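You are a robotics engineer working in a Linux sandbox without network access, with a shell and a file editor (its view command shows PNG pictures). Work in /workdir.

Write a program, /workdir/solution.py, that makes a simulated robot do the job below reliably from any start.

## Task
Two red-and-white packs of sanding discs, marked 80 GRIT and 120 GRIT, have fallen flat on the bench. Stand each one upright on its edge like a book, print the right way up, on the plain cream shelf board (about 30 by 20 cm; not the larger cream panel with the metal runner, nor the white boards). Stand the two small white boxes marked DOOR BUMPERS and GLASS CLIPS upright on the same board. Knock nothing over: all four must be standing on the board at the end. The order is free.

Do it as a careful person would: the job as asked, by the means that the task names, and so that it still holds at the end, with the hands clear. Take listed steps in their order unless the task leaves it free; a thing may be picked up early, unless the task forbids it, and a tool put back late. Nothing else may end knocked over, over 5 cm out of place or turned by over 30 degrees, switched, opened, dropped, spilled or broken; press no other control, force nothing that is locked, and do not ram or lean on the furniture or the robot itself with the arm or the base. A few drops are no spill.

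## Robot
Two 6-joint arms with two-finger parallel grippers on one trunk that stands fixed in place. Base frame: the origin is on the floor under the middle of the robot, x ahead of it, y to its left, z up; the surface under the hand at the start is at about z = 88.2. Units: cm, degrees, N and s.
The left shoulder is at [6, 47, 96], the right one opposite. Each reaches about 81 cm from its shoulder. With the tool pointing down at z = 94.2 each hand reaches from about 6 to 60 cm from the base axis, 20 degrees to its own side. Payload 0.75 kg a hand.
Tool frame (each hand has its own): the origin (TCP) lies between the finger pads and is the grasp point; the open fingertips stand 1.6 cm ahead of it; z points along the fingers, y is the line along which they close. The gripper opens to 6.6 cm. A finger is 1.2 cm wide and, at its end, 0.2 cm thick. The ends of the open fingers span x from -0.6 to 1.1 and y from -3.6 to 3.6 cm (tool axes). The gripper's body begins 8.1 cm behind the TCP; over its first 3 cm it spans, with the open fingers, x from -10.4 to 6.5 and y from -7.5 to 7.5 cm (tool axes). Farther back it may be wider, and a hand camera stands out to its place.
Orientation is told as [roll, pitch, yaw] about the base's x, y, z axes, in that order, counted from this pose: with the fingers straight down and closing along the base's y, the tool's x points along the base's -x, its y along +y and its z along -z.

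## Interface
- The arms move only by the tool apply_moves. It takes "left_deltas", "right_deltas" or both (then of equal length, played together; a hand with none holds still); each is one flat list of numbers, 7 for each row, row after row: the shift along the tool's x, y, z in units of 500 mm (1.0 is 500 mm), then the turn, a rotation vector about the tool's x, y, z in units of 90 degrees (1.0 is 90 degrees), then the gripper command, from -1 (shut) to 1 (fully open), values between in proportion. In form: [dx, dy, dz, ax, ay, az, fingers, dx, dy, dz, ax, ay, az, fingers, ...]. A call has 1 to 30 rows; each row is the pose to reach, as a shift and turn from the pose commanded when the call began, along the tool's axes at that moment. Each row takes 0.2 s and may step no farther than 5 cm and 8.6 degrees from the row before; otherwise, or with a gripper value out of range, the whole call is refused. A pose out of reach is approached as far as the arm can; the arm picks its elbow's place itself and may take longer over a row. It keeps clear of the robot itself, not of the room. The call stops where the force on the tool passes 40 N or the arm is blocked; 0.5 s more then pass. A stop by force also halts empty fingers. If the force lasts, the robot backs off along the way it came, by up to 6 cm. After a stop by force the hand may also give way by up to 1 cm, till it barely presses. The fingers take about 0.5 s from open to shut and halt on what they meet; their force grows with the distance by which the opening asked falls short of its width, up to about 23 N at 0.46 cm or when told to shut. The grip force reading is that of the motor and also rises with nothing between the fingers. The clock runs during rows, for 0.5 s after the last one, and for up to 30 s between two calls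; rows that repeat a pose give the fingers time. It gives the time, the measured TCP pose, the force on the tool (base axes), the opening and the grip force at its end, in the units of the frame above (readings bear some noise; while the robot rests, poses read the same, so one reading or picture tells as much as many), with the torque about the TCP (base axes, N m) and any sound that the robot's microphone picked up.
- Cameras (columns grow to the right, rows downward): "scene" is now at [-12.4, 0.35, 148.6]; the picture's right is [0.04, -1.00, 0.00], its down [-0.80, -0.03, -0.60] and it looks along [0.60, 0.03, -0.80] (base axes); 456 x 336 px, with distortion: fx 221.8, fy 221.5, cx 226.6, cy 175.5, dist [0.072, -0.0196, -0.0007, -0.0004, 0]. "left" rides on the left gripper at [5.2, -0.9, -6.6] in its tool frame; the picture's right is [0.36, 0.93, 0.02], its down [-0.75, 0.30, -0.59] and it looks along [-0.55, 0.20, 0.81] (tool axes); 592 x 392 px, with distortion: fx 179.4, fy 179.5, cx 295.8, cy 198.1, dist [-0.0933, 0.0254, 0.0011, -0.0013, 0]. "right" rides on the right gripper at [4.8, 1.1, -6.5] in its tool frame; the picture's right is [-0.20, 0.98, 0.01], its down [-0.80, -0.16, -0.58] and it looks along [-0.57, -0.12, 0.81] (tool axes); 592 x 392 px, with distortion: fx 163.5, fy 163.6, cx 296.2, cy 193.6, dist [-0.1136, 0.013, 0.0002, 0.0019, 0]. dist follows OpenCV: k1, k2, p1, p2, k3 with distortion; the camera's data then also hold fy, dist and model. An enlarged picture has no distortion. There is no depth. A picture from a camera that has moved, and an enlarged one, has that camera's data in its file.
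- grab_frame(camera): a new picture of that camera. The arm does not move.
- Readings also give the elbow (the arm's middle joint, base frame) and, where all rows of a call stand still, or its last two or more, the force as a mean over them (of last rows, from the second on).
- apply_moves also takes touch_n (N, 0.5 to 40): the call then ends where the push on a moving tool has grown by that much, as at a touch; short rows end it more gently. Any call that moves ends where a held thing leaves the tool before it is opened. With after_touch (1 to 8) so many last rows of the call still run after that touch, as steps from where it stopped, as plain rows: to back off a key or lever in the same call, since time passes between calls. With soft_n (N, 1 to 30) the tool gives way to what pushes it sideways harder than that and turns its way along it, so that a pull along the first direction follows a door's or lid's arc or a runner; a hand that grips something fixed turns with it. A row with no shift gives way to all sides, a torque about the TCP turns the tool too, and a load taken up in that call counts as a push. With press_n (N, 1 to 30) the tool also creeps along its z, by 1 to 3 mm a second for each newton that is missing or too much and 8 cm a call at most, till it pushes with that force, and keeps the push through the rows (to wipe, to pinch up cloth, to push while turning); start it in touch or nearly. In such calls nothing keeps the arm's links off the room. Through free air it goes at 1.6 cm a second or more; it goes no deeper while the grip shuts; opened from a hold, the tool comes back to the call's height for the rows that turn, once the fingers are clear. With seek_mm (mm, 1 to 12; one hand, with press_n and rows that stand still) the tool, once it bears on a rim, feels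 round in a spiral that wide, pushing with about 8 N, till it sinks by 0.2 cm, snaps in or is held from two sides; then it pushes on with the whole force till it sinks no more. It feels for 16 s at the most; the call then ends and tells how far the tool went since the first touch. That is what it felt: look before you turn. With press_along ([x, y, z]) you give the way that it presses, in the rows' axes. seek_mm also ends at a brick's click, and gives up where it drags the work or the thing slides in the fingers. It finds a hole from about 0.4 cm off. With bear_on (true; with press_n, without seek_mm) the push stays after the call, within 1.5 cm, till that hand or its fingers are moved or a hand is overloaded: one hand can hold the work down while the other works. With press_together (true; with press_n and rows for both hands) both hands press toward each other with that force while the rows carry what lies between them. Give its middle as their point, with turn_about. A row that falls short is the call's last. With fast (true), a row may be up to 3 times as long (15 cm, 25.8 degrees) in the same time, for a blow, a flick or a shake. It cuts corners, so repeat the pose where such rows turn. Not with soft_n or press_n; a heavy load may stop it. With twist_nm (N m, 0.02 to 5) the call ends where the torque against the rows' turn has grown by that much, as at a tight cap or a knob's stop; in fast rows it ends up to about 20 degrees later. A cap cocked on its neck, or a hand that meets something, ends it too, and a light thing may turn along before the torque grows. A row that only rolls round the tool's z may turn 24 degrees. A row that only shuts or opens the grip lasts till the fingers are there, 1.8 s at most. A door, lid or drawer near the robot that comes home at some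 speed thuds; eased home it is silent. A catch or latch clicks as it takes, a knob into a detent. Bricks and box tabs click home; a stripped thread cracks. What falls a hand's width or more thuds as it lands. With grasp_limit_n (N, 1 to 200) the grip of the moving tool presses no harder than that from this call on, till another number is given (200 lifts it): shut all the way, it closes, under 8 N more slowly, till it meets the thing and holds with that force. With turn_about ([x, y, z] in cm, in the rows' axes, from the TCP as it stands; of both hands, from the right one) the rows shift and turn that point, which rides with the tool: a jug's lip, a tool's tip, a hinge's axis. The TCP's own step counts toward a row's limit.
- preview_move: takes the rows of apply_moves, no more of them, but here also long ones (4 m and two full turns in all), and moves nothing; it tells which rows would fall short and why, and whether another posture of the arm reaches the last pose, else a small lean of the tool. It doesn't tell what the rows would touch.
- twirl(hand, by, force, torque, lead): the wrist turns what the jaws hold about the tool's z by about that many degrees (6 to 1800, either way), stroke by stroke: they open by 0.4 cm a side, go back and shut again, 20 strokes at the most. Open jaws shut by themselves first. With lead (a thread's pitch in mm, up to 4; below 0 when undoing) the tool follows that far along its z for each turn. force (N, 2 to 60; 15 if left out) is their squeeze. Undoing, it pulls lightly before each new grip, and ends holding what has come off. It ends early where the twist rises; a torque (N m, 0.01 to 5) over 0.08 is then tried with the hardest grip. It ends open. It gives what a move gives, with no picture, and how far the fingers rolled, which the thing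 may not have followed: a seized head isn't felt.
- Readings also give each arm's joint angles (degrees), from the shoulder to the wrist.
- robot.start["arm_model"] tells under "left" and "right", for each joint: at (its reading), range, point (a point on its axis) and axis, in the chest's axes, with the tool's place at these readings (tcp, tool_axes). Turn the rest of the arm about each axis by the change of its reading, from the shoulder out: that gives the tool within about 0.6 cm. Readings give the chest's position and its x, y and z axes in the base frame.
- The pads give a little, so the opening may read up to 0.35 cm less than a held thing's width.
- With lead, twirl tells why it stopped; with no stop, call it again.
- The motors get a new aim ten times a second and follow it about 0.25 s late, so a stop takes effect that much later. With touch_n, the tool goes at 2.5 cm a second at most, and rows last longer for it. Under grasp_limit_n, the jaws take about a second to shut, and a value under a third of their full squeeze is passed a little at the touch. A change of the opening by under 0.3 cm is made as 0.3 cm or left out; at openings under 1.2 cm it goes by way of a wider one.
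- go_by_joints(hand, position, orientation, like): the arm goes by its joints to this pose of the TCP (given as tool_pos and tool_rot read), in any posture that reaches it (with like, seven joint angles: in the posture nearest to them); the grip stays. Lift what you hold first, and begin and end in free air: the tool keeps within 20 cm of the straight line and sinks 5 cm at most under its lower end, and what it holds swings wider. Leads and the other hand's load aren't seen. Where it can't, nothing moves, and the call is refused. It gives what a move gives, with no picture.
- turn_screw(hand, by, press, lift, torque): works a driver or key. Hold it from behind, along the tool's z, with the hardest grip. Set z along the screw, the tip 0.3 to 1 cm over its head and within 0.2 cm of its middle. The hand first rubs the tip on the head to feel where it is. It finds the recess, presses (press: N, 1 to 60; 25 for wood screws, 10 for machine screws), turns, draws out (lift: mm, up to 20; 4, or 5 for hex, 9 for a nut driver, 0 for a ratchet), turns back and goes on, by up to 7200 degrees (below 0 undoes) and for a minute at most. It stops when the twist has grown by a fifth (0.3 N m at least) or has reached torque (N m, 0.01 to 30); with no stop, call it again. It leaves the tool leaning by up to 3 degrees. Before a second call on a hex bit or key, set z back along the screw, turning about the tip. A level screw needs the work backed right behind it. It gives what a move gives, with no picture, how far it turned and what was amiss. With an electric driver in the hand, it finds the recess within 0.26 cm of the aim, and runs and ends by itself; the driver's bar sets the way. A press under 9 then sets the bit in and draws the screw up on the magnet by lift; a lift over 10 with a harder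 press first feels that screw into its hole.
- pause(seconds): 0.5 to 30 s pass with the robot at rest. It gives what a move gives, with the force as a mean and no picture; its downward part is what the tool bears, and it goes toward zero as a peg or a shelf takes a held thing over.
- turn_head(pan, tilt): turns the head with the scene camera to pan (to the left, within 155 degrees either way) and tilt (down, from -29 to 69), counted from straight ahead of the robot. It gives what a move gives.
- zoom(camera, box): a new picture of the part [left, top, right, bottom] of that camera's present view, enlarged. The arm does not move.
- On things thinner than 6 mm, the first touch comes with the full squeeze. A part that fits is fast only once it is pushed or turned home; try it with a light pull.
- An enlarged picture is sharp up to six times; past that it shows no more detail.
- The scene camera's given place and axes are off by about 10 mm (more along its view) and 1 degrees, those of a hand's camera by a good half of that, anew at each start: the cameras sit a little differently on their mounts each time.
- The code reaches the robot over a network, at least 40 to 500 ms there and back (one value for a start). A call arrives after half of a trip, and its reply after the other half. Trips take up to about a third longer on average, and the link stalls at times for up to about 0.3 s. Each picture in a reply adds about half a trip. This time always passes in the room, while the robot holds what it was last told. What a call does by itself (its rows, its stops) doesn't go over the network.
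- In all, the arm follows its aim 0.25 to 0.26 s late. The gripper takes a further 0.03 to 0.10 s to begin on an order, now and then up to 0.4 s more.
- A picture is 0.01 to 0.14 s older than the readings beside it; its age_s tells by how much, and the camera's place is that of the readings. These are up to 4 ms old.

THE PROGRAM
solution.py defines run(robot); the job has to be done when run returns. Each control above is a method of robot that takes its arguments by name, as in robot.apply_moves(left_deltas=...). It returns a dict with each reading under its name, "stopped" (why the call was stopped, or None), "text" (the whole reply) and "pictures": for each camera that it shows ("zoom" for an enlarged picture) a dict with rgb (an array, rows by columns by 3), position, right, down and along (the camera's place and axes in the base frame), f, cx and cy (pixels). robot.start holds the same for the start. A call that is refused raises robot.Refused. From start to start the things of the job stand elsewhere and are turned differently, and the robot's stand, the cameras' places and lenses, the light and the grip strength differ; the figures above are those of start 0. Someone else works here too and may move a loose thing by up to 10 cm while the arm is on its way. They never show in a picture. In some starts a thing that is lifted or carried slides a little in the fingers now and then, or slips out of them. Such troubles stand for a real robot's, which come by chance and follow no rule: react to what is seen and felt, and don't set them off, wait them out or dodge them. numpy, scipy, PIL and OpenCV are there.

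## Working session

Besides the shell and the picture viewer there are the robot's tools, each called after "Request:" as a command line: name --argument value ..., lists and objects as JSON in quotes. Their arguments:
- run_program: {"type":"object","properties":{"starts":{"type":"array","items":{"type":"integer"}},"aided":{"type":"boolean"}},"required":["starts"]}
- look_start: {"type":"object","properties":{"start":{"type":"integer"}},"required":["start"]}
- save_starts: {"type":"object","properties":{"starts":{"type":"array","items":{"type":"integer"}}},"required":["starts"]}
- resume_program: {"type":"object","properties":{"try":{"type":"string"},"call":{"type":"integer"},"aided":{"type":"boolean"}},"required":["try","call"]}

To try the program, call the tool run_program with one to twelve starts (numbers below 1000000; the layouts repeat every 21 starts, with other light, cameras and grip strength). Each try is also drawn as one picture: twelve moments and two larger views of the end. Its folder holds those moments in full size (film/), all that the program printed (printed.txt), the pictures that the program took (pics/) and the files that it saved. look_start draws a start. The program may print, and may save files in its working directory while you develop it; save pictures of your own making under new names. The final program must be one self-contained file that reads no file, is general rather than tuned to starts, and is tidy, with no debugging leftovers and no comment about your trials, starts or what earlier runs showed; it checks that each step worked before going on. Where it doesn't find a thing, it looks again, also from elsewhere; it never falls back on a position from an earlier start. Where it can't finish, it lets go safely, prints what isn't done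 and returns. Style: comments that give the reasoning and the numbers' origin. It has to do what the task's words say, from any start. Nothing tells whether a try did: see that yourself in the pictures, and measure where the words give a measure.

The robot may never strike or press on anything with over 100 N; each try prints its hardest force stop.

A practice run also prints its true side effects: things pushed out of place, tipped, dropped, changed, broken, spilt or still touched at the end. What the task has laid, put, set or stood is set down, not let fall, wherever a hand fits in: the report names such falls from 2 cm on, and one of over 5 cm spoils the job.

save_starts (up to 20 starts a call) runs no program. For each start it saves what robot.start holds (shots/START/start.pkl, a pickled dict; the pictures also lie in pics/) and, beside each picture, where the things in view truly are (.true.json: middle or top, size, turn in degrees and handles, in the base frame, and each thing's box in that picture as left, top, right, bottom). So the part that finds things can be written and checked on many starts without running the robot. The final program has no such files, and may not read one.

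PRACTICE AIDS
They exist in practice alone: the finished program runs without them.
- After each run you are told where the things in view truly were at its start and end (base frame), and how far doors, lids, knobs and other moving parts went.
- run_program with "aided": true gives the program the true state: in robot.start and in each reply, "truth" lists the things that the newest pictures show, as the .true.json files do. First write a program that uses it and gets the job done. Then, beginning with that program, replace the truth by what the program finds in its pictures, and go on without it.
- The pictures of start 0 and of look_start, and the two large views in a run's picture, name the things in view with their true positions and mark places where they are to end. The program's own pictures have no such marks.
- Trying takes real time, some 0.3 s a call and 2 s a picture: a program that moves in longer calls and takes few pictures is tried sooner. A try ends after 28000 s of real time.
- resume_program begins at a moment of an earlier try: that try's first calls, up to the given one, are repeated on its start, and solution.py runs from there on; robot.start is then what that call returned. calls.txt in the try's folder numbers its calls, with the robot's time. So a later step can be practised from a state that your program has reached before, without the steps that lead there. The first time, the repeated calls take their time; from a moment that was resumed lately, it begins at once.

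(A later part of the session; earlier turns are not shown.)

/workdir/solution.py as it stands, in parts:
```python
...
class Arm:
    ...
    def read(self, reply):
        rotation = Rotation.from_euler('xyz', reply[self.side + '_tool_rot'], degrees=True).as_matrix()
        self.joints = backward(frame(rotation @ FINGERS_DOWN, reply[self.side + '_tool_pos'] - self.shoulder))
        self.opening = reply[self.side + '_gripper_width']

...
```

```bash
cd /workdir && cat src/e_plan.py
```

```text
# ----------------------------------------------------------------------------------------------
# Planning. Only a carton's thickness fits between the fingers, so it is always held by its front
# and back. One that lies flat has to stick out over the bench's edge for that. Grasps, places
# and ways are chosen by costs, where 1 is a slight drawback and 10 a real risk.
# ----------------------------------------------------------------------------------------------

CARRY = 2.8                         # over the board; under 5 cm over the bench, should the thing slip out
OVER_FLAT, OVER_ALL = 4.0, 18.0     # over a lying pack and over a standing one, if there is no way round
FOOTHOLD = 1.9                      # a slid carton's middle stays so far inside the edge: six pixels of the overview


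def room(points, obstacles):
    """The least distance of each set of points from the obstacles."""
    return np.min([obstacle.distance(points).min(-1) for obstacle in obstacles], axis=0)


def strain(arm, *poses):
    """The cost of working near the end of the arm's reach."""
    spare = np.min([leeway(arm.joints_for(pose)) for pose in poses], axis=0)
    return np.where(spare > 2, 6 * ramp(spare, 16, 2) ** 2, np.inf)


def near_tools(bench, points):
    """The cost of bringing each set of points near a power tool, whose body juts 4.5 cm beyond its foot."""
    return 12 * ramp(bench.tools.query(points[..., :2], distance_upper_bound=10)[0].min(-1), 10, 4) ** 2


def tool_at(rotation, tip):
    return frame(rotation, tip - rotation @ TIP)


def backed(pose, cm):
    """The tool drawn back along its fingers."""
    return shifted(pose, -np.asarray(cm)[..., None] * pose[..., :3, 2])


def hover(pose):
    """From just before a thing to where the hand's camera sees its inked top.

    The camera sits on the tool's x side and looks across the fingers. From underneath it would see
    little but the room, so a hand that slants by more than 45 degrees that way is tipped down.
    """
    excess = np.maximum(np.degrees(np.arcsin(-0.999 * pose[..., 2, 0])) - 45, 0)
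    return shifted(backed(pose, excess / 6) @ frame(about(Y, excess), np.zeros(3)), (-2, 0, 4.5))


def way_out(hold, size):
    """How far the tool has to draw back from a hold to have its fingertips 1 cm off the carton."""
    tip, way = placed(hold, TIP[None])[..., 0, :], hold[..., :3, 2]
    return ((size / 2 + 1 + tip * np.sign(way)) / np.maximum(abs(way), 1e-6))[..., ::2].min(-1)


@lru_cache(None)
def holds_of(arm, size):
    """Poses of the tool on a carton, in the carton's frame; their costs, and their directions."""
    depths = size[2] / 2 - np.array([1.6, 2.4, 3.2, 4, 5])
    x, z, slant, roll = grid(np.linspace(-1, 1, 9) * (size[0] / 2 - 1.6), np.r_[depths, -depths],
                             np.arange(-175, 176, 7), (0, 180)).T
    holds = tool_at(about(Y, 180 - slant) @ about(UP, roll), np.c_[x, 0 * x, z])
    clear = room(placed(holds, np.vstack(arm.hand_parts(0)[2:])), [Thing(None, size, np.eye(4))]) > 1
    # A deep hold has some length to spare if the carton slides; one over its middle doesn't twist.
    depth = np.minimum(size[0] / 2 - abs(x) + 0.8, size[2] / 2 - abs(z))
    costs = (5 - depth) ** 3 / 8 + (x / 2.5) ** 2 + (slant / 45) ** 2 + 3 * (z < 0)
    return holds[clear], costs[clear], (slant + 2 * roll)[clear]


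class Grasp:
    """The open fingers go round a thing at `entry`. Once held, it is at `start`, the tool at start @ hold.

    A `second` grasp is one that can be had only after the thing has been stood up.
    """

    def __init__(self, arm, hold, entry, start, cost, second=False):
        self.arm, self.hold, self.entry, self.start, self.cost, self.second = arm, hold, entry, start, cost, second


def tipped(bench, thing, angle):
    """A flat carton's pose with its free end raised, and the tool's shift from there to the entry.

    The hand is too thick to come level over the robot's deck. So it comes in at this angle, and
    its lower finger raises the carton to the same angle before the fingers shut.
    """
    ends = np.vstack([side * (thing.pose[:3, :3] * thing.size / 2).T[::2] for side in (1, -1)])
    end = ends[(unit(ends) @ bench.outward).argmax()]
    under = thing.middle - thing.size[1] / 2 * UP
    tip = turned(np.eye(4), angle * unit(np.cross(end, UP)), under - end)
    slack = (FULL_OPENING - thing.size[1]) / 2      # two thirds of the lower finger's go to the upper
    return tip @ thing.pose, under + end - placed(tip, (under + end)[None])[0] + 0.67 * slack * tip[:3, 2]


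def grasps_of(bench, thing, obstacles):
    """The best grasp from each direction in which an arm can take the thing, best first."""
    best = {}
    for arm, angle in product(bench.arms, (4, 12, 19, 26) if thing.lies_flat else (0,)):
        holds, costs, directions = holds_of(arm, tuple(thing.size))
        start, sink = tipped(bench, thing, angle) if angle else (thing.pose, np.zeros(3))
        entry = shifted(start @ holds, sink)
        before = backed(entry, way_out(holds, thing.size))
        lifted = shifted(start @ holds, (bench.shelf + CARRY - thing.bottom) * UP)
        costs = costs + (angle / 22) ** 2 + strain(arm, entry, before, hover(before), lifted)
        left = np.flatnonzero(np.isfinite(costs))
        fingers = placed(entry[left], arm.hand[:2 * len(FINGER)])
        left = left[(room(fingers, [bench.top]) > 0.6) & (room(fingers, [thing]) > 0.3)]
        poses = np.array([entry[left], before[left]])
        body = arm.room_to_body(arm.joints_for(poses)).min(0)
        hand = room(placed(poses, arm.hand), obstacles[1:]).min(0)
        under = room(placed(poses[0], arm.hand[2 * len(FINGER):]), [bench.top])
        costs[left] += (5 * ramp(np.minimum(hand, under), 3, 0.7) ** 2 + 3 * ramp(body, 1.3, 0.3) ** 2
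                        + near_tools(bench, placed(poses, arm.hand[::3])).max(0))
        for i in left[(np.minimum(hand, under) > 0.7) & (body > 0.3)]:
            key = arm.side, directions[i]
            if key not in best or costs[i] < best[key].cost:
                best[key] = Grasp(arm, holds[i], entry[i], start, costs[i])
    return sorted(best.values(), key=lambda grasp: grasp.cost)[:60]


def with_second_grasps(bench, thing, grasps):
    """A thing's grasps, and those that it would offer once stood up where it is, edge-on to the nearer arm."""
    if thing.is_upright or not grasps:
        return grasps
    middle = thing.middle - max(bench.overhang(thing.middle) + 8, 0) * bench.outward
    way = min((middle - arm.shoulder for arm in bench.arms), key=np.linalg.norm)
    there = thing.at(bench.at_rest(np.array([[*middle[:2], heading(way)]]), UPRIGHT, thing.size)[0])
    return grasps + [Grasp(grasp.arm, grasp.hold, grasp.entry, grasp.start, grasps[0].cost + 5 + grasp.cost, True)
                     for grasp in grasps_of(bench, there, bench.obstacles(thing))]


def carrying_costs(thing, grasps, places, others):
    """The cost of bringing a thing by each of these grasps to each of these places, among other cartons."""
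    free = np.min([other.separation(thing.at(places)) for other in others], axis=0, initial=9) > 1
    costs = np.full((len(grasps), len(places)), np.inf)
    for grasp, row in zip(grasps, costs):
        arm, hold = grasp.arm, grasp.hold
        left = free & (leeway(arm.joints_for(places @ hold)) > 2)
        if not left.any():
            continue
        tool = places[left] @ hold
        # Where the straight way takes a joint past its stop, there is a long way round at best.
        midway = arm.joints_for(shifted(blend(grasp.start, places[left], 0.5), CARRY * UP) @ hold)
        swing = (abs(midway - arm.joints_for(grasp.entry)) + abs(arm.joints_for(tool) - midway)).max(1)
        row[left] = (grasp.cost + swing / 150 + 3 * ramp(swing, 180, 300) + 3 * (leeway(midway) < 2)
                     + strain(arm, tool, shifted(tool, CARRY * UP), backed(tool, way_out(hold, thing.size))))
        for other in others:
            hand = room(placed(tool, arm.hand[::3]), [other])
            row[left] += np.where(hand > 1.2, 3 * ramp(hand, 3, 1.2) ** 2, np.inf)
    return costs


class Choices:
    """The places on the board where a thing could stand, with the cost of each by each grasp."""

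    def __init__(self, bench, thing, grasps, staying):
        spots = grid(np.arange(-12, 12.1, 1.2), np.arange(-7.2, 7.3, 1.2), np.arange(0, 360, 15))
        places = bench.board.pose @ resting(spots, UPRIGHT, thing.size, BOARD.size[2] / 2)
        margin = bench.margin(thing.at(places))
        places, spots, margin = places[margin > 1.2], spots[margin > 1.2], margin[margin > 1.2]
        carrying = carrying_costs(thing, grasps, places, staying)
        # A place that no grasp reaches may yet be reached from elsewhere, so it is dear but not barred.
        every = np.vstack([carrying, np.full(len(places), 30)])
        holds = np.array([grasp.hold for grasp in grasps] + [tool_at(FINGERS_DOWN, 2 * UP)])
        self.thing, self.places, self.tools = thing, places, places @ holds[every.argmin(0)]
        # Well inside the rim, square to it, on the side from which the thing comes, and clear of what stays.
        own = (4 * ramp(margin, 3.2, 1) ** 2 + 0.4 * (spots[:, 2] % 90 > 0)
               + 0.06 * np.linalg.norm(places[:, :3, 3] - thing.middle, axis=1)
               + sum(self.crowding(other) for other in staying))
        self.costs, self.least = own + carrying, own + every.min(0)

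    def crowding(self, other, place=slice(None)):
        """The cost of each place, or of one, for another thing's being near it, the way there or the hand."""
        there = self.thing.at(self.places[place])
        way, aside = (there.middle - self.thing.middle)[..., :2], (other.middle - self.thing.middle)[..., :2]
        share = np.clip((way * aside).sum(-1) / ((way * way).sum(-1) + 1e-6), 0, 1)
        barred = ramp(np.linalg.norm(aside - share[..., None] * way, axis=-1), 8, 3)
        space = other.separation(there)
        hand = np.min([other.separation(block.at(self.tools[place] @ block.pose)) for block in HAND_BLOCKS], axis=0)
        return (12 * ramp(space, 5, 0) ** 2 + 100 * ramp(space, 1.3, -5) + 3 * barred
                + 12 * ramp(hand, 2.6, 0.2) ** 2)


def arrange(choices):
    """What each place for the first thing costs the things that follow it.

    From many beginnings, each thing in turn takes the place that is best for it.
    """
    own = [choice.least for choice in choices]

    @lru_cache(None)
    def crowding(i, j, place):
        """The cost of each place of thing i, with thing j at that place. The later of the two is hindered."""
        if j < i:
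            return choices[i].crowding(choices[j].thing.at(choices[j].places[place]))
        return choices[j].crowding(choices[i].thing.at(choices[i].places), place)

    def attempt():
        picks = [RANDOM.choice(np.flatnonzero(costs < costs.min() + 5)) for costs in own]
        for _ in range(3):
            total = 0
            for i in RANDOM.permutation(len(picks)):
                shared = sum((crowding(i, j, pick) for j, pick in enumerate(picks) if j != i), 0 * own[i])
                picks[i] = (own[i] + shared).argmin()
                total += own[i][picks[i]] + shared[picks[i]] / 2
        return total, picks

    _, picks = min(attempt() for _ in range(40))
    return sum(crowding(0, j, pick) for j, pick in enumerate(picks) if j)


def find_way(bench, arm, thing, hold, goal, obstacles):
    """Poses of a thing from where it is to the goal, all as low as the goal; None if there are none.

    The way is straight, or leads by one or two stops at which the thing is as level as at the goal.
    What is carried from the bench's edge may first go inward, just as it is.
    """
    floor = thing.at(goal).bottom
    start = shifted(thing.pose, (floor - thing.bottom) * UP)
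    way_there, slid = (goal - start)[:3, 3], thing.at(goal).lies_flat
    # Stops lie well over the bench, and short of the tools and fittings at its back.
    nearest, furthest = max(-7, bench.overhang(goal[:3, 3])), max(start[0, 3], goal[0, 3]) + 3
    # What is nearer than 2 cm at either end may stay that near.
    needs = [min(2.0, other.separation(thing.at(np.array([start, goal]))).min() - 0.3) for other in obstacles]

    def stop(share):
        point = start[:3, 3] + share * way_there + RANDOM.normal(size=3) * RANDOM.uniform(2, 10)
        point -= max(bench.overhang(point) - nearest, 0) * bench.outward
        yaw = RANDOM.normal() * RANDOM.choice((0, 30, 120)) * (not slid)    # what is slid can't be turned
        return frame(about(UP, yaw) @ goal[:3, :3], (min(point[0], furthest), point[1], goal[2, 3]))

    def length(stops):
        # A stretch counts more while the thing isn't yet upright, and where a slip would take it off the bench.
        poses = np.array([start, *stops, goal])
        cm, degrees = gap(poses[:-1], poses[1:])
        tilted = poses[:-1, 2, :3] @ goal[2, :3] < 0.9
        risk = 1.5 * ramp(bench.overhang(poses[:, :3, 3]), -8, -2) * (not slid)
        return (cm + degrees / 8) @ (1 + risk[:-1] + risk[1:]) + cm @ tilted

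    routes = [[]] + [[stop(share) for share in np.sort(RANDOM.random(1 + k % 2))] for k in range(400)]
    inward = bench.overhang(thing.middle) + 7
    if inward > 1 and not slid:
        routes += [[shifted(start, -inward * bench.outward), *stops] for stops in routes[:200]]
    for stops in sorted(routes, key=length)[:2 * len(routes) // 3]:
        poses = sweep(start, *stops, goal)
        poses = shifted(poses, np.outer(floor - thing.at(poses).bottom, UP))
        if (all(other.separation(thing.at(poses)).min() > need for other, need in zip(obstacles, needs))
                and arm.can_follow(poses @ hold, 2)
                and room(placed(poses @ hold, arm.hand), obstacles).min() > 0.7):
            return poses
    return None


def cheapest_way(bench, thing, grasps, places, costs):
    """The cheapest of these grasps and places between which there is a way; None if there is none.

    Gives the grasp, and the thing's poses from there to just over the place.
    """
    obstacles = bench.obstacles(thing)
    for height in CARRY, OVER_FLAT, OVER_ALL:
        left = costs.copy()
        for _ in range(min(40, np.isfinite(left).sum())):
            g, p = np.unravel_index(left.argmin(), left.shape)
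            grasp, place = grasps[g], places[p]
            leaving = backed(place @ grasp.hold, np.linspace(0, way_out(grasp.hold, thing.size), 4))
            if room(placed(leaving, grasp.arm.hand), obstacles).min() > 1.2:
                way = find_way(bench, grasp.arm, thing.at(grasp.start), grasp.hold,
                               shifted(place, height * UP), obstacles)
                if way is not None:
                    return grasp, np.concatenate([way, sweep(way[-1], shifted(place, CARRY * UP))[2:]])
            # What is much like this choice would likely fail in the same way.
            alike = gap(place, places)[0] < 3
            left += 0.7 * alike
            left[g] += 0.3 + 2 * alike
            left[g, p] = np.inf
    return None


def plan_standing_nearby(bench, thing, grasps):
    """A grasp and a way that stand a thing about where it is, ready for a new hold; None if there are none.

    It is stood upright, or else on its side if it can be turned upright from there.
    """
    obstacles, grasps = bench.obstacles(thing), [grasp for grasp in grasps if not grasp.second]
    spots = grid(np.arange(-9, 10, 3), np.arange(-9, 10, 3), np.arange(0, 360, 15)) + thing.middle * (1, 1, 0)
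    rests = [UPRIGHT] if thing.is_upright else [UPRIGHT, ON_SIDE, ON_SIDE.T]
    there = thing.at(np.vstack([bench.at_rest(spots, rest, thing.size) for rest in rests]))
    level = (bench.board.separation(there) > 1.5) | (bench.margin(there) > 1.2)
    places = there.pose[level & (bench.overhang(there.corners).max(1) < -3) & (bench.overhang(there.middle) < -6)]
    # Only the spot that it covers is known to be bare, so the nearer the better. Unturned, it gains nothing.
    cm, degrees = gap(thing.pose, places)
    costs = carrying_costs(thing, grasps, places, obstacles[2:]) + np.where(degrees > 25, 0.4 * cm, np.inf)
    least, onward = costs.min(0, initial=np.inf), np.full(len(places), np.inf)
    while np.isfinite(least).any() and np.isfinite(onward).sum() < 8:
        p = least.argmin()
        there = thing.at(places[p])
        cost = Choices(bench, there, grasps_of(bench, there, obstacles), obstacles[2:]).costs.min(initial=30)
        if there.is_upright or cost < 16:
            onward[p] = cost
        least[gap(there.pose, places)[1] < 25] = np.inf      # the next to be weighed is turned otherwise
    return cheapest_way(bench, thing, grasps, places, costs + onward)


def plan_placing(bench, queue):
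    """The cheapest grasp of a thing, and its way to just over a place on the board; None if there are none.

    `queue` maps that thing, and then those that follow it, to their grasps. A thing that is hard
    to bring to the board upright in one go is stood nearby, to be taken again.
    """
    (thing, grasps), *later = queue.items()
    choices = [Choices(bench, *entry, bench.others(*queue)) for entry in queue.items()]
    places, costs = choices[0].places, choices[0].costs + arrange(choices)
    for other, _ in later:
        costs[:, other.separation(thing.at(places)) < 1] = np.inf
    direct, indirect = np.split(costs, [sum(not grasp.second for grasp in grasps)])
    easy = np.where(direct < indirect.min(initial=np.inf), direct, np.inf)
    plan = cheapest_way(bench, thing, grasps, places, easy)
    if plan is None and len(indirect):
        plan = plan_standing_nearby(bench, thing, grasps) or cheapest_way(bench, thing, grasps, places, direct)
    return plan


def plan_move(bench, queue):
    """The queue, headed by the carton to be moved next; that carton's grasp and its way.

    If the first in the queue finds no place, one that stands on the board already makes room for it.
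    """
    (thing, grasps), *_ = queue.items()
    plan = plan_placing(bench, queue)
    if plan:
        return queue, *plan
    standing = [other for other in bench.things if bench.stands_on_board(other)]

    @lru_cache(None)
    def cost_without(gone):
        staying = [other for other in standing if other is not gone]
        return Choices(bench, thing, grasps, staying).costs.min(initial=np.inf)

    for other in sorted((other for other in standing if cost_without(other) < np.inf), key=cost_without):
        longer = {other: grasps_of(bench, other, bench.obstacles(other)), **queue}
        plan = plan_placing(bench, longer)
        if plan and abs(other.at(plan[1][-1]).corners - other.corners)[:, :2].max() > 1.5:
            return longer, *plan
    plan = plan_standing_nearby(bench, thing, grasps)
    if plan is None:
        raise Trouble('there is no way to bring it onto the board')
    return queue, *plan


class Shove:
    """A way for an arm's fingertips that moves a thing to where it is easier to take, by these grasps."""

    def __init__(self, arm, way, grasps, cost):
        self.arm, self.way, self.grasps, self.cost = arm, way, grasps, cost


def sliding_way(bench, thing, goal):
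    """An arm, and the way of its open fingertips as they bear on a flat carton and draw it to the goal."""
    # They bear behind its middle, so that it can't see-saw over the bench's edge.
    up = np.sign(thing.pose[2, 1]) * thing.pose[:3, 1]
    back = unit(bench.outward @ up * up - bench.outward)
    spot = thing.middle + thing.size[1] / 2 * up + 0.13 * thing.size[0] * back
    flat = thing.at(frame(goal[:3, :3], thing.middle))      # one that is aslant on the board's rim slides off it
    yaw, slant = grid(np.arange(0, 360, 15), np.arange(-45, 46, 15)).T
    tools = tool_at(about(UP, heading(bench.outward) + yaw) @ about(Y, 180 - slant), spot)
    holds = inverse(flat.pose) @ tools
    costs = np.array([strain(arm, tools, hover(shifted(tools, UP)), goal @ holds) + (slant / 20) ** 2
                      + abs(np.sin(np.radians(yaw))) + abs(arm.joints_for(tools)[:, 5]) / 200
                      + 20 * ramp(room(placed(tools, arm.hand), bench.obstacles(thing)), 2, 0.7)
                      for arm in bench.arms])
    for k in np.argsort(costs, axis=None)[:min(6, np.isfinite(costs).sum())]:
        arm, i = bench.arms[k // len(holds)], k % len(holds)
        way = find_way(bench, arm, flat, holds[i], goal, bench.obstacles(thing))
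        if way is not None:
            return arm, shifted(tools[i], (way[:, :3, 3] - thing.middle) * (1, 1, 0))
    return None


def plan_sliding(bench, thing):
    """The best shove that draws a flat carton part way over the bench's edge; None if there is none."""
    obstacles, along = bench.obstacles(thing), np.cross(UP, bench.outward)
    face, top = np.sign(thing.pose[2, 1]) * UP, unit(thing.pose[:3, 2] * (1, 1, 0))
    nearest = thing.middle - (bench.overhang(thing.middle) + FOOTHOLD) * bench.outward
    nearest = frame(np.column_stack([np.cross(face, top), face, top]),
                    np.r_[nearest[:2], bench.level + thing.size[1] / 2])
    best = None
    for shift in sorted(np.arange(-45, 46, 3), key=abs):
        there, effort = thing.at(shifted(nearest, shift * along)), 0.8 + 0.12 * abs(shift)
        if best and best.cost < effort + 1.2:
            break
        if abs(there.middle[1]) < 45 and min(other.separation(there) for other in obstacles[1:]) > 1:
            grasps = grasps_of(bench, there, obstacles)
            if grasps and (best is None or effort + grasps[0].cost < best.cost):
                sliding = sliding_way(bench, thing, there.pose)
                if sliding:
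                    best = Shove(*sliding, grasps, effort + grasps[0].cost)
    return best


def plan_turning(bench, thing):
    """The best shove that turns a standing carton; None if there is none.

    Far out, the hand has to slant along the arm, and so can't take a carton that faces it squarely.
    Pushed low down near one end, the carton turns about its other end and doesn't tip.
    """
    obstacles, shoves = bench.obstacles(thing), []
    for away, end, angle in product((thing.pose[:3, 1], -thing.pose[:3, 1]), (-1, 1), (20, 35)):
        aside = end * np.cross(away, UP)
        half = abs(aside @ thing.pose[:3, :3]) @ thing.size / 2
        spot = thing.middle + (half - 1.3) * aside - thing.size[1] / 2 * away
        spot[2] = thing.bottom + 0.9 * thing.size[1]
        swing = turned(np.eye(4), end * angle * UP, thing.middle - 0.8 * half * aside)
        there, push = thing.at(swing @ thing.pose), placed(swing, spot[None])[0] - spot
        if any(other.separation(there) < min(1.5, other.separation(thing) - 0.1) for other in obstacles[1:]):
            continue
        grasps = grasps_of(bench, there, obstacles)
        for arm, yaw, slant in product(bench.arms, range(-45, 46, 15), (30, 45, 56, 66)):
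            tool = tool_at(about(UP, heading(push) + yaw) @ about(Y, 180 - slant), spot)
            ends = shifted(tool, np.array([-1.8 * unit(push), push]))
            hand = placed(ends, np.vstack(arm.hand_parts(0)))
            cost = (2 + angle / 35 + (grasps[0].cost if grasps else 15) + (yaw / 45) ** 2
                    + strain(arm, *ends, hover(ends[0])) + near_tools(bench, hand).max())
            if (np.isfinite(cost) and room(hand, obstacles).min() > 1
                    and room(hand[0], [thing]) > 0.8 and room(hand[1], [there]) > -0.6):
                shoves.append(Shove(arm, sweep(*ends), grasps, cost))
    return min(shoves, key=lambda shove: shove.cost, default=None)
```

```bash
cd /workdir && cat src/f_job.py; cat mk.sh
```

```text
# ----------------------------------------------------------------------------------------------
# The job. Each round looks at the whole bench, takes one step with one carton, and parks the arm,
# so whatever has been moved or has slipped is simply found where it now is.
# ----------------------------------------------------------------------------------------------

# How far a pose may be off, as three shifts along the tool's axes and three turns about them.
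ARM_UNKNOWN = (1.5, 1.5, 1.5, 4, 4, 4)
ARM_SIGHTED = (0.3, 0.3, 0.3, 1, 1, 1)
ARM_MOVED_ON = (0.8, 0.8, 0.8, 2, 2, 2)
IN_HAND = (1.3, 0.3, 1.3, 1.5, 15, 1.5)     # it can slide and swing between the pads
AT_TIPS = (1, 0.6, 1, 10, 6, 10)            # between the very fingertips it can also tilt
BEARING = 3     # N on a carton that is slid; the joints' friction adds about 5 N to it


def sight(bench, arm, thing, sigma):
    """Checks that a thing is still in its place, and corrects the arm by where its camera sees it."""
    seen, support = fit_near(arm.look().looking_past(bench.things, thing), thing, sigma, arm.pose)
    now = bench.look_at(thing)
    if now is None:     # gone, or only hidden behind the arm
        moved = support < 0.7 or gap(seen, thing.pose)[0] > 1 + 2 * sigma[0]
    else:
        moved = gap(now, thing.pose)[0] > 0.6 or gap(now, thing.pose)[1] > 4
    if moved:
        raise Trouble('it has been moved')
    if support > 0.7:
        arm.learn(thing.pose @ inverse(seen) @ arm.pose)
    return support > 0.7


def come_before(bench, arm, thing, pose):
    """Brings the tool to a pose that is just clear of a thing, guided by the hand's camera."""
    arm.swing_to(hover(pose))
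    if not sight(bench, arm, thing, ARM_UNKNOWN):
        arm.move(arm.way_up(hover(pose))[:4], 1.5)      # from a little higher, more of its inked top shows
        if not sight(bench, arm, thing, ARM_UNKNOWN):
            raise Trouble("the hand's camera doesn't see it")
    arm.move(sweep(arm.pose, hover(pose), pose), 1.5)       # the arm's error is made good before it comes near
    sight(bench, arm, thing, ARM_SIGHTED)
    arm.settle(pose)


def slide(bench, thing, shove):
    arm = shove.arm
    come_before(bench, arm, thing, shifted(shove.way[0], UP))
    arm.step_to(shifted(shove.way[0], 0.2 * UP))
    arm.play(np.array([arm.aim] * 8), press_n=BEARING)
    arm.move(shove.way, 0.6, press_n=BEARING)
    thing.pose = shifted(thing.pose, (shove.way[-1] - shove.way[0])[:3, 3])
    arm.move_to(shifted(arm.pose, 3 * UP), 1.0)


def push_round(bench, thing, shove):
    arm = shove.arm
    arm.grip(0)
    come_before(bench, arm, thing, shove.way[0])
    arm.move(shove.way, 0.4)
    arm.move(shove.way[::-1], 1.0)


def take(bench, thing, grasp):
    """Goes round a thing step by step, watching that the hand keeps up, and shuts the fingers on it."""
    arm, before = grasp.arm, backed(grasp.entry, way_out(grasp.hold, thing.size))
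    come_before(bench, arm, thing, before)
    try:
        for pose in sweep(before, grasp.entry)[1:]:
            arm.step_to(pose)
            if gap(arm.pose, pose)[0] > 0.9:
                raise Trouble('the hand is held back')
        if thing.lies_flat:
            arm.move(sweep(grasp.entry, grasp.start @ grasp.hold), 1.0)
        arm.grip(0)
        if abs(arm.opening - thing.size[1]) > 0.8:
            raise Trouble('it is not between the fingers')
    except Trouble:
        arm.grip(FULL_OPENING)
        arm.move_to(before, 1.0)
        raise


def watch_held(bench, arm, thing, gripped):
    """Brings a held thing's pose up to date; tells whether either camera saw it.

    The hand's camera shows how it sits in the fingers. The scene camera shows where the hand has
    truly brought it, but is the poorer judge of the distance along its own line of sight.
    `gripped` is the opening at which the fingers took it.
    """
    view = arm.look()
    near, support = fit_near(view, thing, IN_HAND, arm.pose)
    # A long slide takes its top edge beyond that fit's range. Its sides fit at any height, so a fit
    # that begins lower down counts only if it is clearly the better one.
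    lower, lower_support = fit_near(view, thing.at(shifted(thing.pose, -3 * UP)), IN_HAND, arm.pose)
    if lower_support > support + 0.1:
        near, support = lower, lower_support
    in_hand = support > 0.7
    if in_hand:
        thing.pose = near
    far = bench.look_at(thing, ARM_MOVED_ON if in_hand else IN_HAND, arm.pose)
    if far is None and arm.opening > gripped + 0.08:        # a carton that tilts prises the fingers apart
        far = bench.look_at(thing, AT_TIPS, arm.pose)
    if far is not None:
        ray = unit(far[:3, 3] - bench.whole.pose[:3, 3])
        thing.pose = shifted(far, (0.9 if in_hand else 0.3) * (thing.middle - far[:3, 3]) @ ray * ray)
        if in_hand:
            arm.offset += thing.middle - near[:3, 3]
    return in_hand or far is not None


def carry(bench, thing, grasp, way, queue):
    """Brings a held thing over its place.

    It is looked at before it crosses the board's rim, and at the end. If it has slid in the
    fingers, or the board has been moved, the rest of the way is planned anew.
    """
    arm, hold, gripped = grasp.arm, grasp.hold, grasp.arm.opening
    for _ in range(10):
        at_rim = bench.board.separation(thing.at(shifted(way, -CARRY * UP))) < 2.5
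        stop = at_rim.argmax() or len(way) - 1
        with suppress(Trouble):     # the look that follows tells what has happened
            arm.move_to(way[0] @ hold, 1.2)
            arm.move(way[:stop + 1] @ hold, 2.0)
        thing.pose = arm.pose @ inverse(hold)
        if not arm.is_holding:
            raise Trouble('it has slipped out of the fingers')
        seen = watch_held(bench, arm, thing, gripped)
        hold, way = inverse(thing.pose) @ arm.pose, way[stop:]
        cm, degrees = gap(thing.pose, way[0])
        if bench.board_has_moved() or cm > 1.2 or degrees > 7:
            as_held = [Grasp(arm, hold, arm.pose, thing.pose, 0)]
            plan = plan_placing(bench, {**queue, thing: as_held}) or plan_standing_nearby(bench, thing, as_held)
            if plan is None:
                raise Trouble("it can't be brought on as it is held now")
            _, way = plan
        elif len(way) == 1:
            arm.settle(way[0] @ hold)
            thing.pose = way[0]
            return
        elif not seen:      # it may have slid down as far as the bench, so it needs the board's height more
            way = shifted(way, BOARD.size[2] * UP)
    raise Trouble("it doesn't stay put in the fingers")


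def set_down(bench, arm, thing):
    """Lowers a held thing till it is borne: the hand then sinks no more."""
    hold, heights = inverse(thing.pose) @ arm.pose, []
    for _ in range(40):
        try:
            arm.step_to(shifted(arm.pose, -np.clip(thing.bottom - bench.shelf - 1, 0.45, 1.2) * UP))
        except Trouble:     # after a stop the robot may have backed off, so the count begins anew
            heights = []
        thing.pose = arm.pose @ inverse(hold)
        heights.append(arm.pose[2, 3])
        borne = len(heights) > 2 and heights[-3] - heights[-1] < 0.33
        if borne or not arm.is_holding or thing.bottom < bench.level - 1.5:
            break
    with suppress(Trouble):
        arm.follow([aim_for(arm.joints, 0)], 1.0)       # stop pressing


def let_go(arm):
    """Opens the fingers and draws them back by more than the deepest hold, as far as the arm can."""
    arm.grip(FULL_OPENING)
    ways = (sweep(arm.pose, backed(arm.pose, cm)) for cm in (8, 6, 4, 2))
    way = next((way for way in ways if arm.can_follow(way)), None)
    if way is not None:
        arm.move(way, 1.2)


def move_carton(bench, queue, grasp, way):
    thing, arm = next(iter(queue)), grasp.arm
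    take(bench, thing, grasp)
    try:
        carry(bench, thing, grasp, way, queue)
    finally:
        if arm.is_holding:
            set_down(bench, arm, thing)
            with suppress(Trouble):
                let_go(arm)
        thing.pose = bench.settled(thing)


def advance(bench, todo, shoves, failures):
    """One step toward standing the first of these things on the board.

    The more a thing has been shoved, the sooner it is taken as it is. The more often it has
    given trouble, the more the choice of grasp is left to chance, so as not to repeat a failure.
    """
    queue = {}
    for thing in todo:
        grasps = grasps_of(bench, thing, bench.obstacles(thing))
        cost = grasps[0].cost - 1.5 * shoves[thing] if grasps else np.inf
        shove = (plan_sliding if thing.lies_flat else plan_turning)(bench, thing) if cost > 2.5 else None
        if shove and shove.cost < cost:
            if thing is todo[0]:
                shoves[thing] += 1
                (slide if thing.lies_flat else push_round)(bench, thing, shove)
                return
            grasps = shove.grasps
        for grasp in grasps:
            grasp.cost += max(failures[thing] - 1, 0) * RANDOM.random()
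        queue[thing] = with_second_grasps(bench, thing, grasps)
    move_carton(bench, *plan_move(bench, queue))


def get_clear(arm):
    """Parks an empty hand, open. A move that is stopped on the way is tried again."""
    for _ in range(3):
        with suppress(Trouble):
            if not arm.is_parked:
                arm.park()
            if arm.asked < FULL_OPENING:
                arm.grip(FULL_OPENING)
            return


def run(robot):
    arms = [Arm(robot, side) for side in ('left', 'right')]
    bench, rounds, shoves, failures = Bench(robot, arms), Counter(), Counter(), Counter()
    while True:
        for arm in arms:
            get_clear(arm)
        if not bench.survey():
            print("Not done: the shelf board or the bench's edge can't be found.")
            return
        # The boxes go first, and the farthest first: the tall packs would be in their way.
        # A thing that keeps giving trouble makes way for the others, and is given up in the end.
        left = [thing for thing in bench.things if not bench.stands_on_board(thing)]
        todo = sorted((thing for thing in left if rounds[thing] < 20), key=lambda thing: (
            (failures[thing] + shoves[thing]) // 5, thing.kind is PACK, -shoves[thing], -thing.middle[0]))
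        if not todo:
            break
        rounds[todo[0]] += 1
        try:
            advance(bench, todo, shoves, failures)
        except Trouble as trouble:
            failures[todo[0]] += 1
            print(f'Trouble with a {todo[0].kind.name}: {trouble}. Looking again.')
    for thing in bench.missing:
        print(f"Not done: a {thing.kind.name} can't be found.")
    for thing in left:
        print(f'Not done: a {thing.kind.name} is not standing on the board.')
    if not left and not bench.missing:
        print('Done: both packs and both boxes stand upright on the board.')
#!/bin/sh
cd /workdir; cat src/[a-z]_*.py dev/spy.py dev/trace.py "$@" > solution.py; python3 -m py_compile solution.py
```

```bash
cd /workdir && cat src/[a-z]_*.py > solution.py && python3 -m py_compile solution.py && awk 'length>118' solution.py | wc -l && wc -l solution.py && grep -n -i -E "open\(|pickle|spy|trace|debug|log\.txt|truth|start [0-9]|trial|earlier run|TODO" solution.py; python3 -m pyflakes solution.py 2>&1 | head; python3 - <<'E'
import ast,re
s=open('/workdir/solution.py').read()
t=ast.parse(s)
names=[]
for n in ast.walk(t):
    if isinstance(n,(ast.FunctionDef,ast.ClassDef)): names.append(n.name)
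for n in t.body:
    if isinstance(n,ast.Assign):
        for x in ast.walk(n.targets[0]):
            if isinstance(x,ast.Name): names.append(x.id)
    if isinstance(n,(ast.Import,ast.ImportFrom)):
        for a in n.names: names.append(a.asname or a.name)
print('unused:',[n for n in set(names) if len(re.findall(r'\b'+re.escape(n)+r'\b',s))<2])
E
grep -n -B3 "^# ------" solution.py | head -60; cp solution.py final_034.py; md5sum solution.py
```

```text
0
1749 solution.py
432:        def locate(trial, by=0):
433:            pose, size = model(trial)
1688:def advance(bench, todo, shoves, failures):
1695:    for thing in todo:
1700:            if thing is todo[0]:
1734:        todo = sorted((thing for thing in left if rounds[thing] < 20), key=lambda thing: (
1736:        if not todo:
1738:        rounds[todo[0]] += 1
1740:            advance(bench, todo, shoves, failures)
1742:            failures[todo[0]] += 1
1743:            print(f'Trouble with a {todo[0].kind.name}: {trouble}. Looking again.')
python3.13: No module named pyflakes
unused: ['run']
19-from scipy.spatial import cKDTree
20-from scipy.spatial.transform import Rotation
21-
22:# ----------------------------------------------------------------------------------------------
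23-# Geometry. Poses are 4 x 4 matrices; lengths are in cm and angles in degrees throughout.
24:# ----------------------------------------------------------------------------------------------
--
156-        return np.maximum(beyond_faces(self, other), beyond_faces(other, self))
157-
158-
159:# ----------------------------------------------------------------------------------------------
160-# Seeing. Packs, boxes and the board are all blocks. A random search over the colours of a
161-# block's faces finds it roughly, then a fit to its edges finds it to about a pixel.
162:# ----------------------------------------------------------------------------------------------
--
528-    return best_of((attempt(k > 0) for k in range(5)), 0.85)
529-
530-
531:# ----------------------------------------------------------------------------------------------
532-# The arms. Ways are worked out in joint angles, so that every row is known to be within reach.
533-# Joints here are waist, shoulder, elbow, forearm roll, wrist pitch and wrist roll, all counted
534-# in the right arm's sense.
535:# ----------------------------------------------------------------------------------------------
--
804-                                              orientation=angles.tolist()))
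805-
806-
807:# ----------------------------------------------------------------------------------------------
808-# The bench, as the scene camera sees it.
809:# ----------------------------------------------------------------------------------------------
--
1083-        return [self.top, self.board] + self.others(thing)
1084-
1085-
1086:# ----------------------------------------------------------------------------------------------
1087-# Planning. Only a carton's thickness fits between the fingers, so it is always held by its front
1088-# and back. One that lies flat has to stick out over the bench's edge for that. Grasps, places
1089-# and ways are chosen by costs, where 1 is a slight drawback and 10 a real risk.
1090:# ----------------------------------------------------------------------------------------------
--
1505-                    and room(hand[0], [thing]) > 0.8 and room(hand[1], [there]) > -0.6):
1506-                shoves.append(Shove(arm, sweep(*ends), grasps, cost))
1507-    return min(shoves, key=lambda shove: shove.cost, default=None)
1508:# ----------------------------------------------------------------------------------------------
1509-# The job. Each round looks at the whole bench, takes one step with one carton, and parks the arm,
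1510-# so whatever has been moved or has slipped is simply found where it now is.
1511:# ----------------------------------------------------------------------------------------------
4d0e73321523bbf970adda5eceb3fa2d  solution.py
```

```bash
cd /workdir && printf '\n\n' >> src/e_plan.py && cat src/[a-z]_*.py > solution.py && python3 -m py_compile solution.py && sed -n 1503,1514p solution.py && cp solution.py final_034.py && md5sum solution.py
```

```text
                    + strain(arm, *ends, hover(ends[0])) + near_tools(bench, hand).max())
            if (np.isfinite(cost) and room(hand, obstacles).min() > 1
                    and room(hand[0], [thing]) > 0.8 and room(hand[1], [there]) > -0.6):
                shoves.append(Shove(arm, sweep(*ends), grasps, cost))
    return min(shoves, key=lambda shove: shove.cost, default=None)


# ----------------------------------------------------------------------------------------------
# The job. Each round looks at the whole bench, takes one step with one carton, and parks the arm,
# so whatever has been moved or has slipped is simply found where it now is.
# ----------------------------------------------------------------------------------------------

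a9666bd744458ecfcce328294e407f29  solution.py
```

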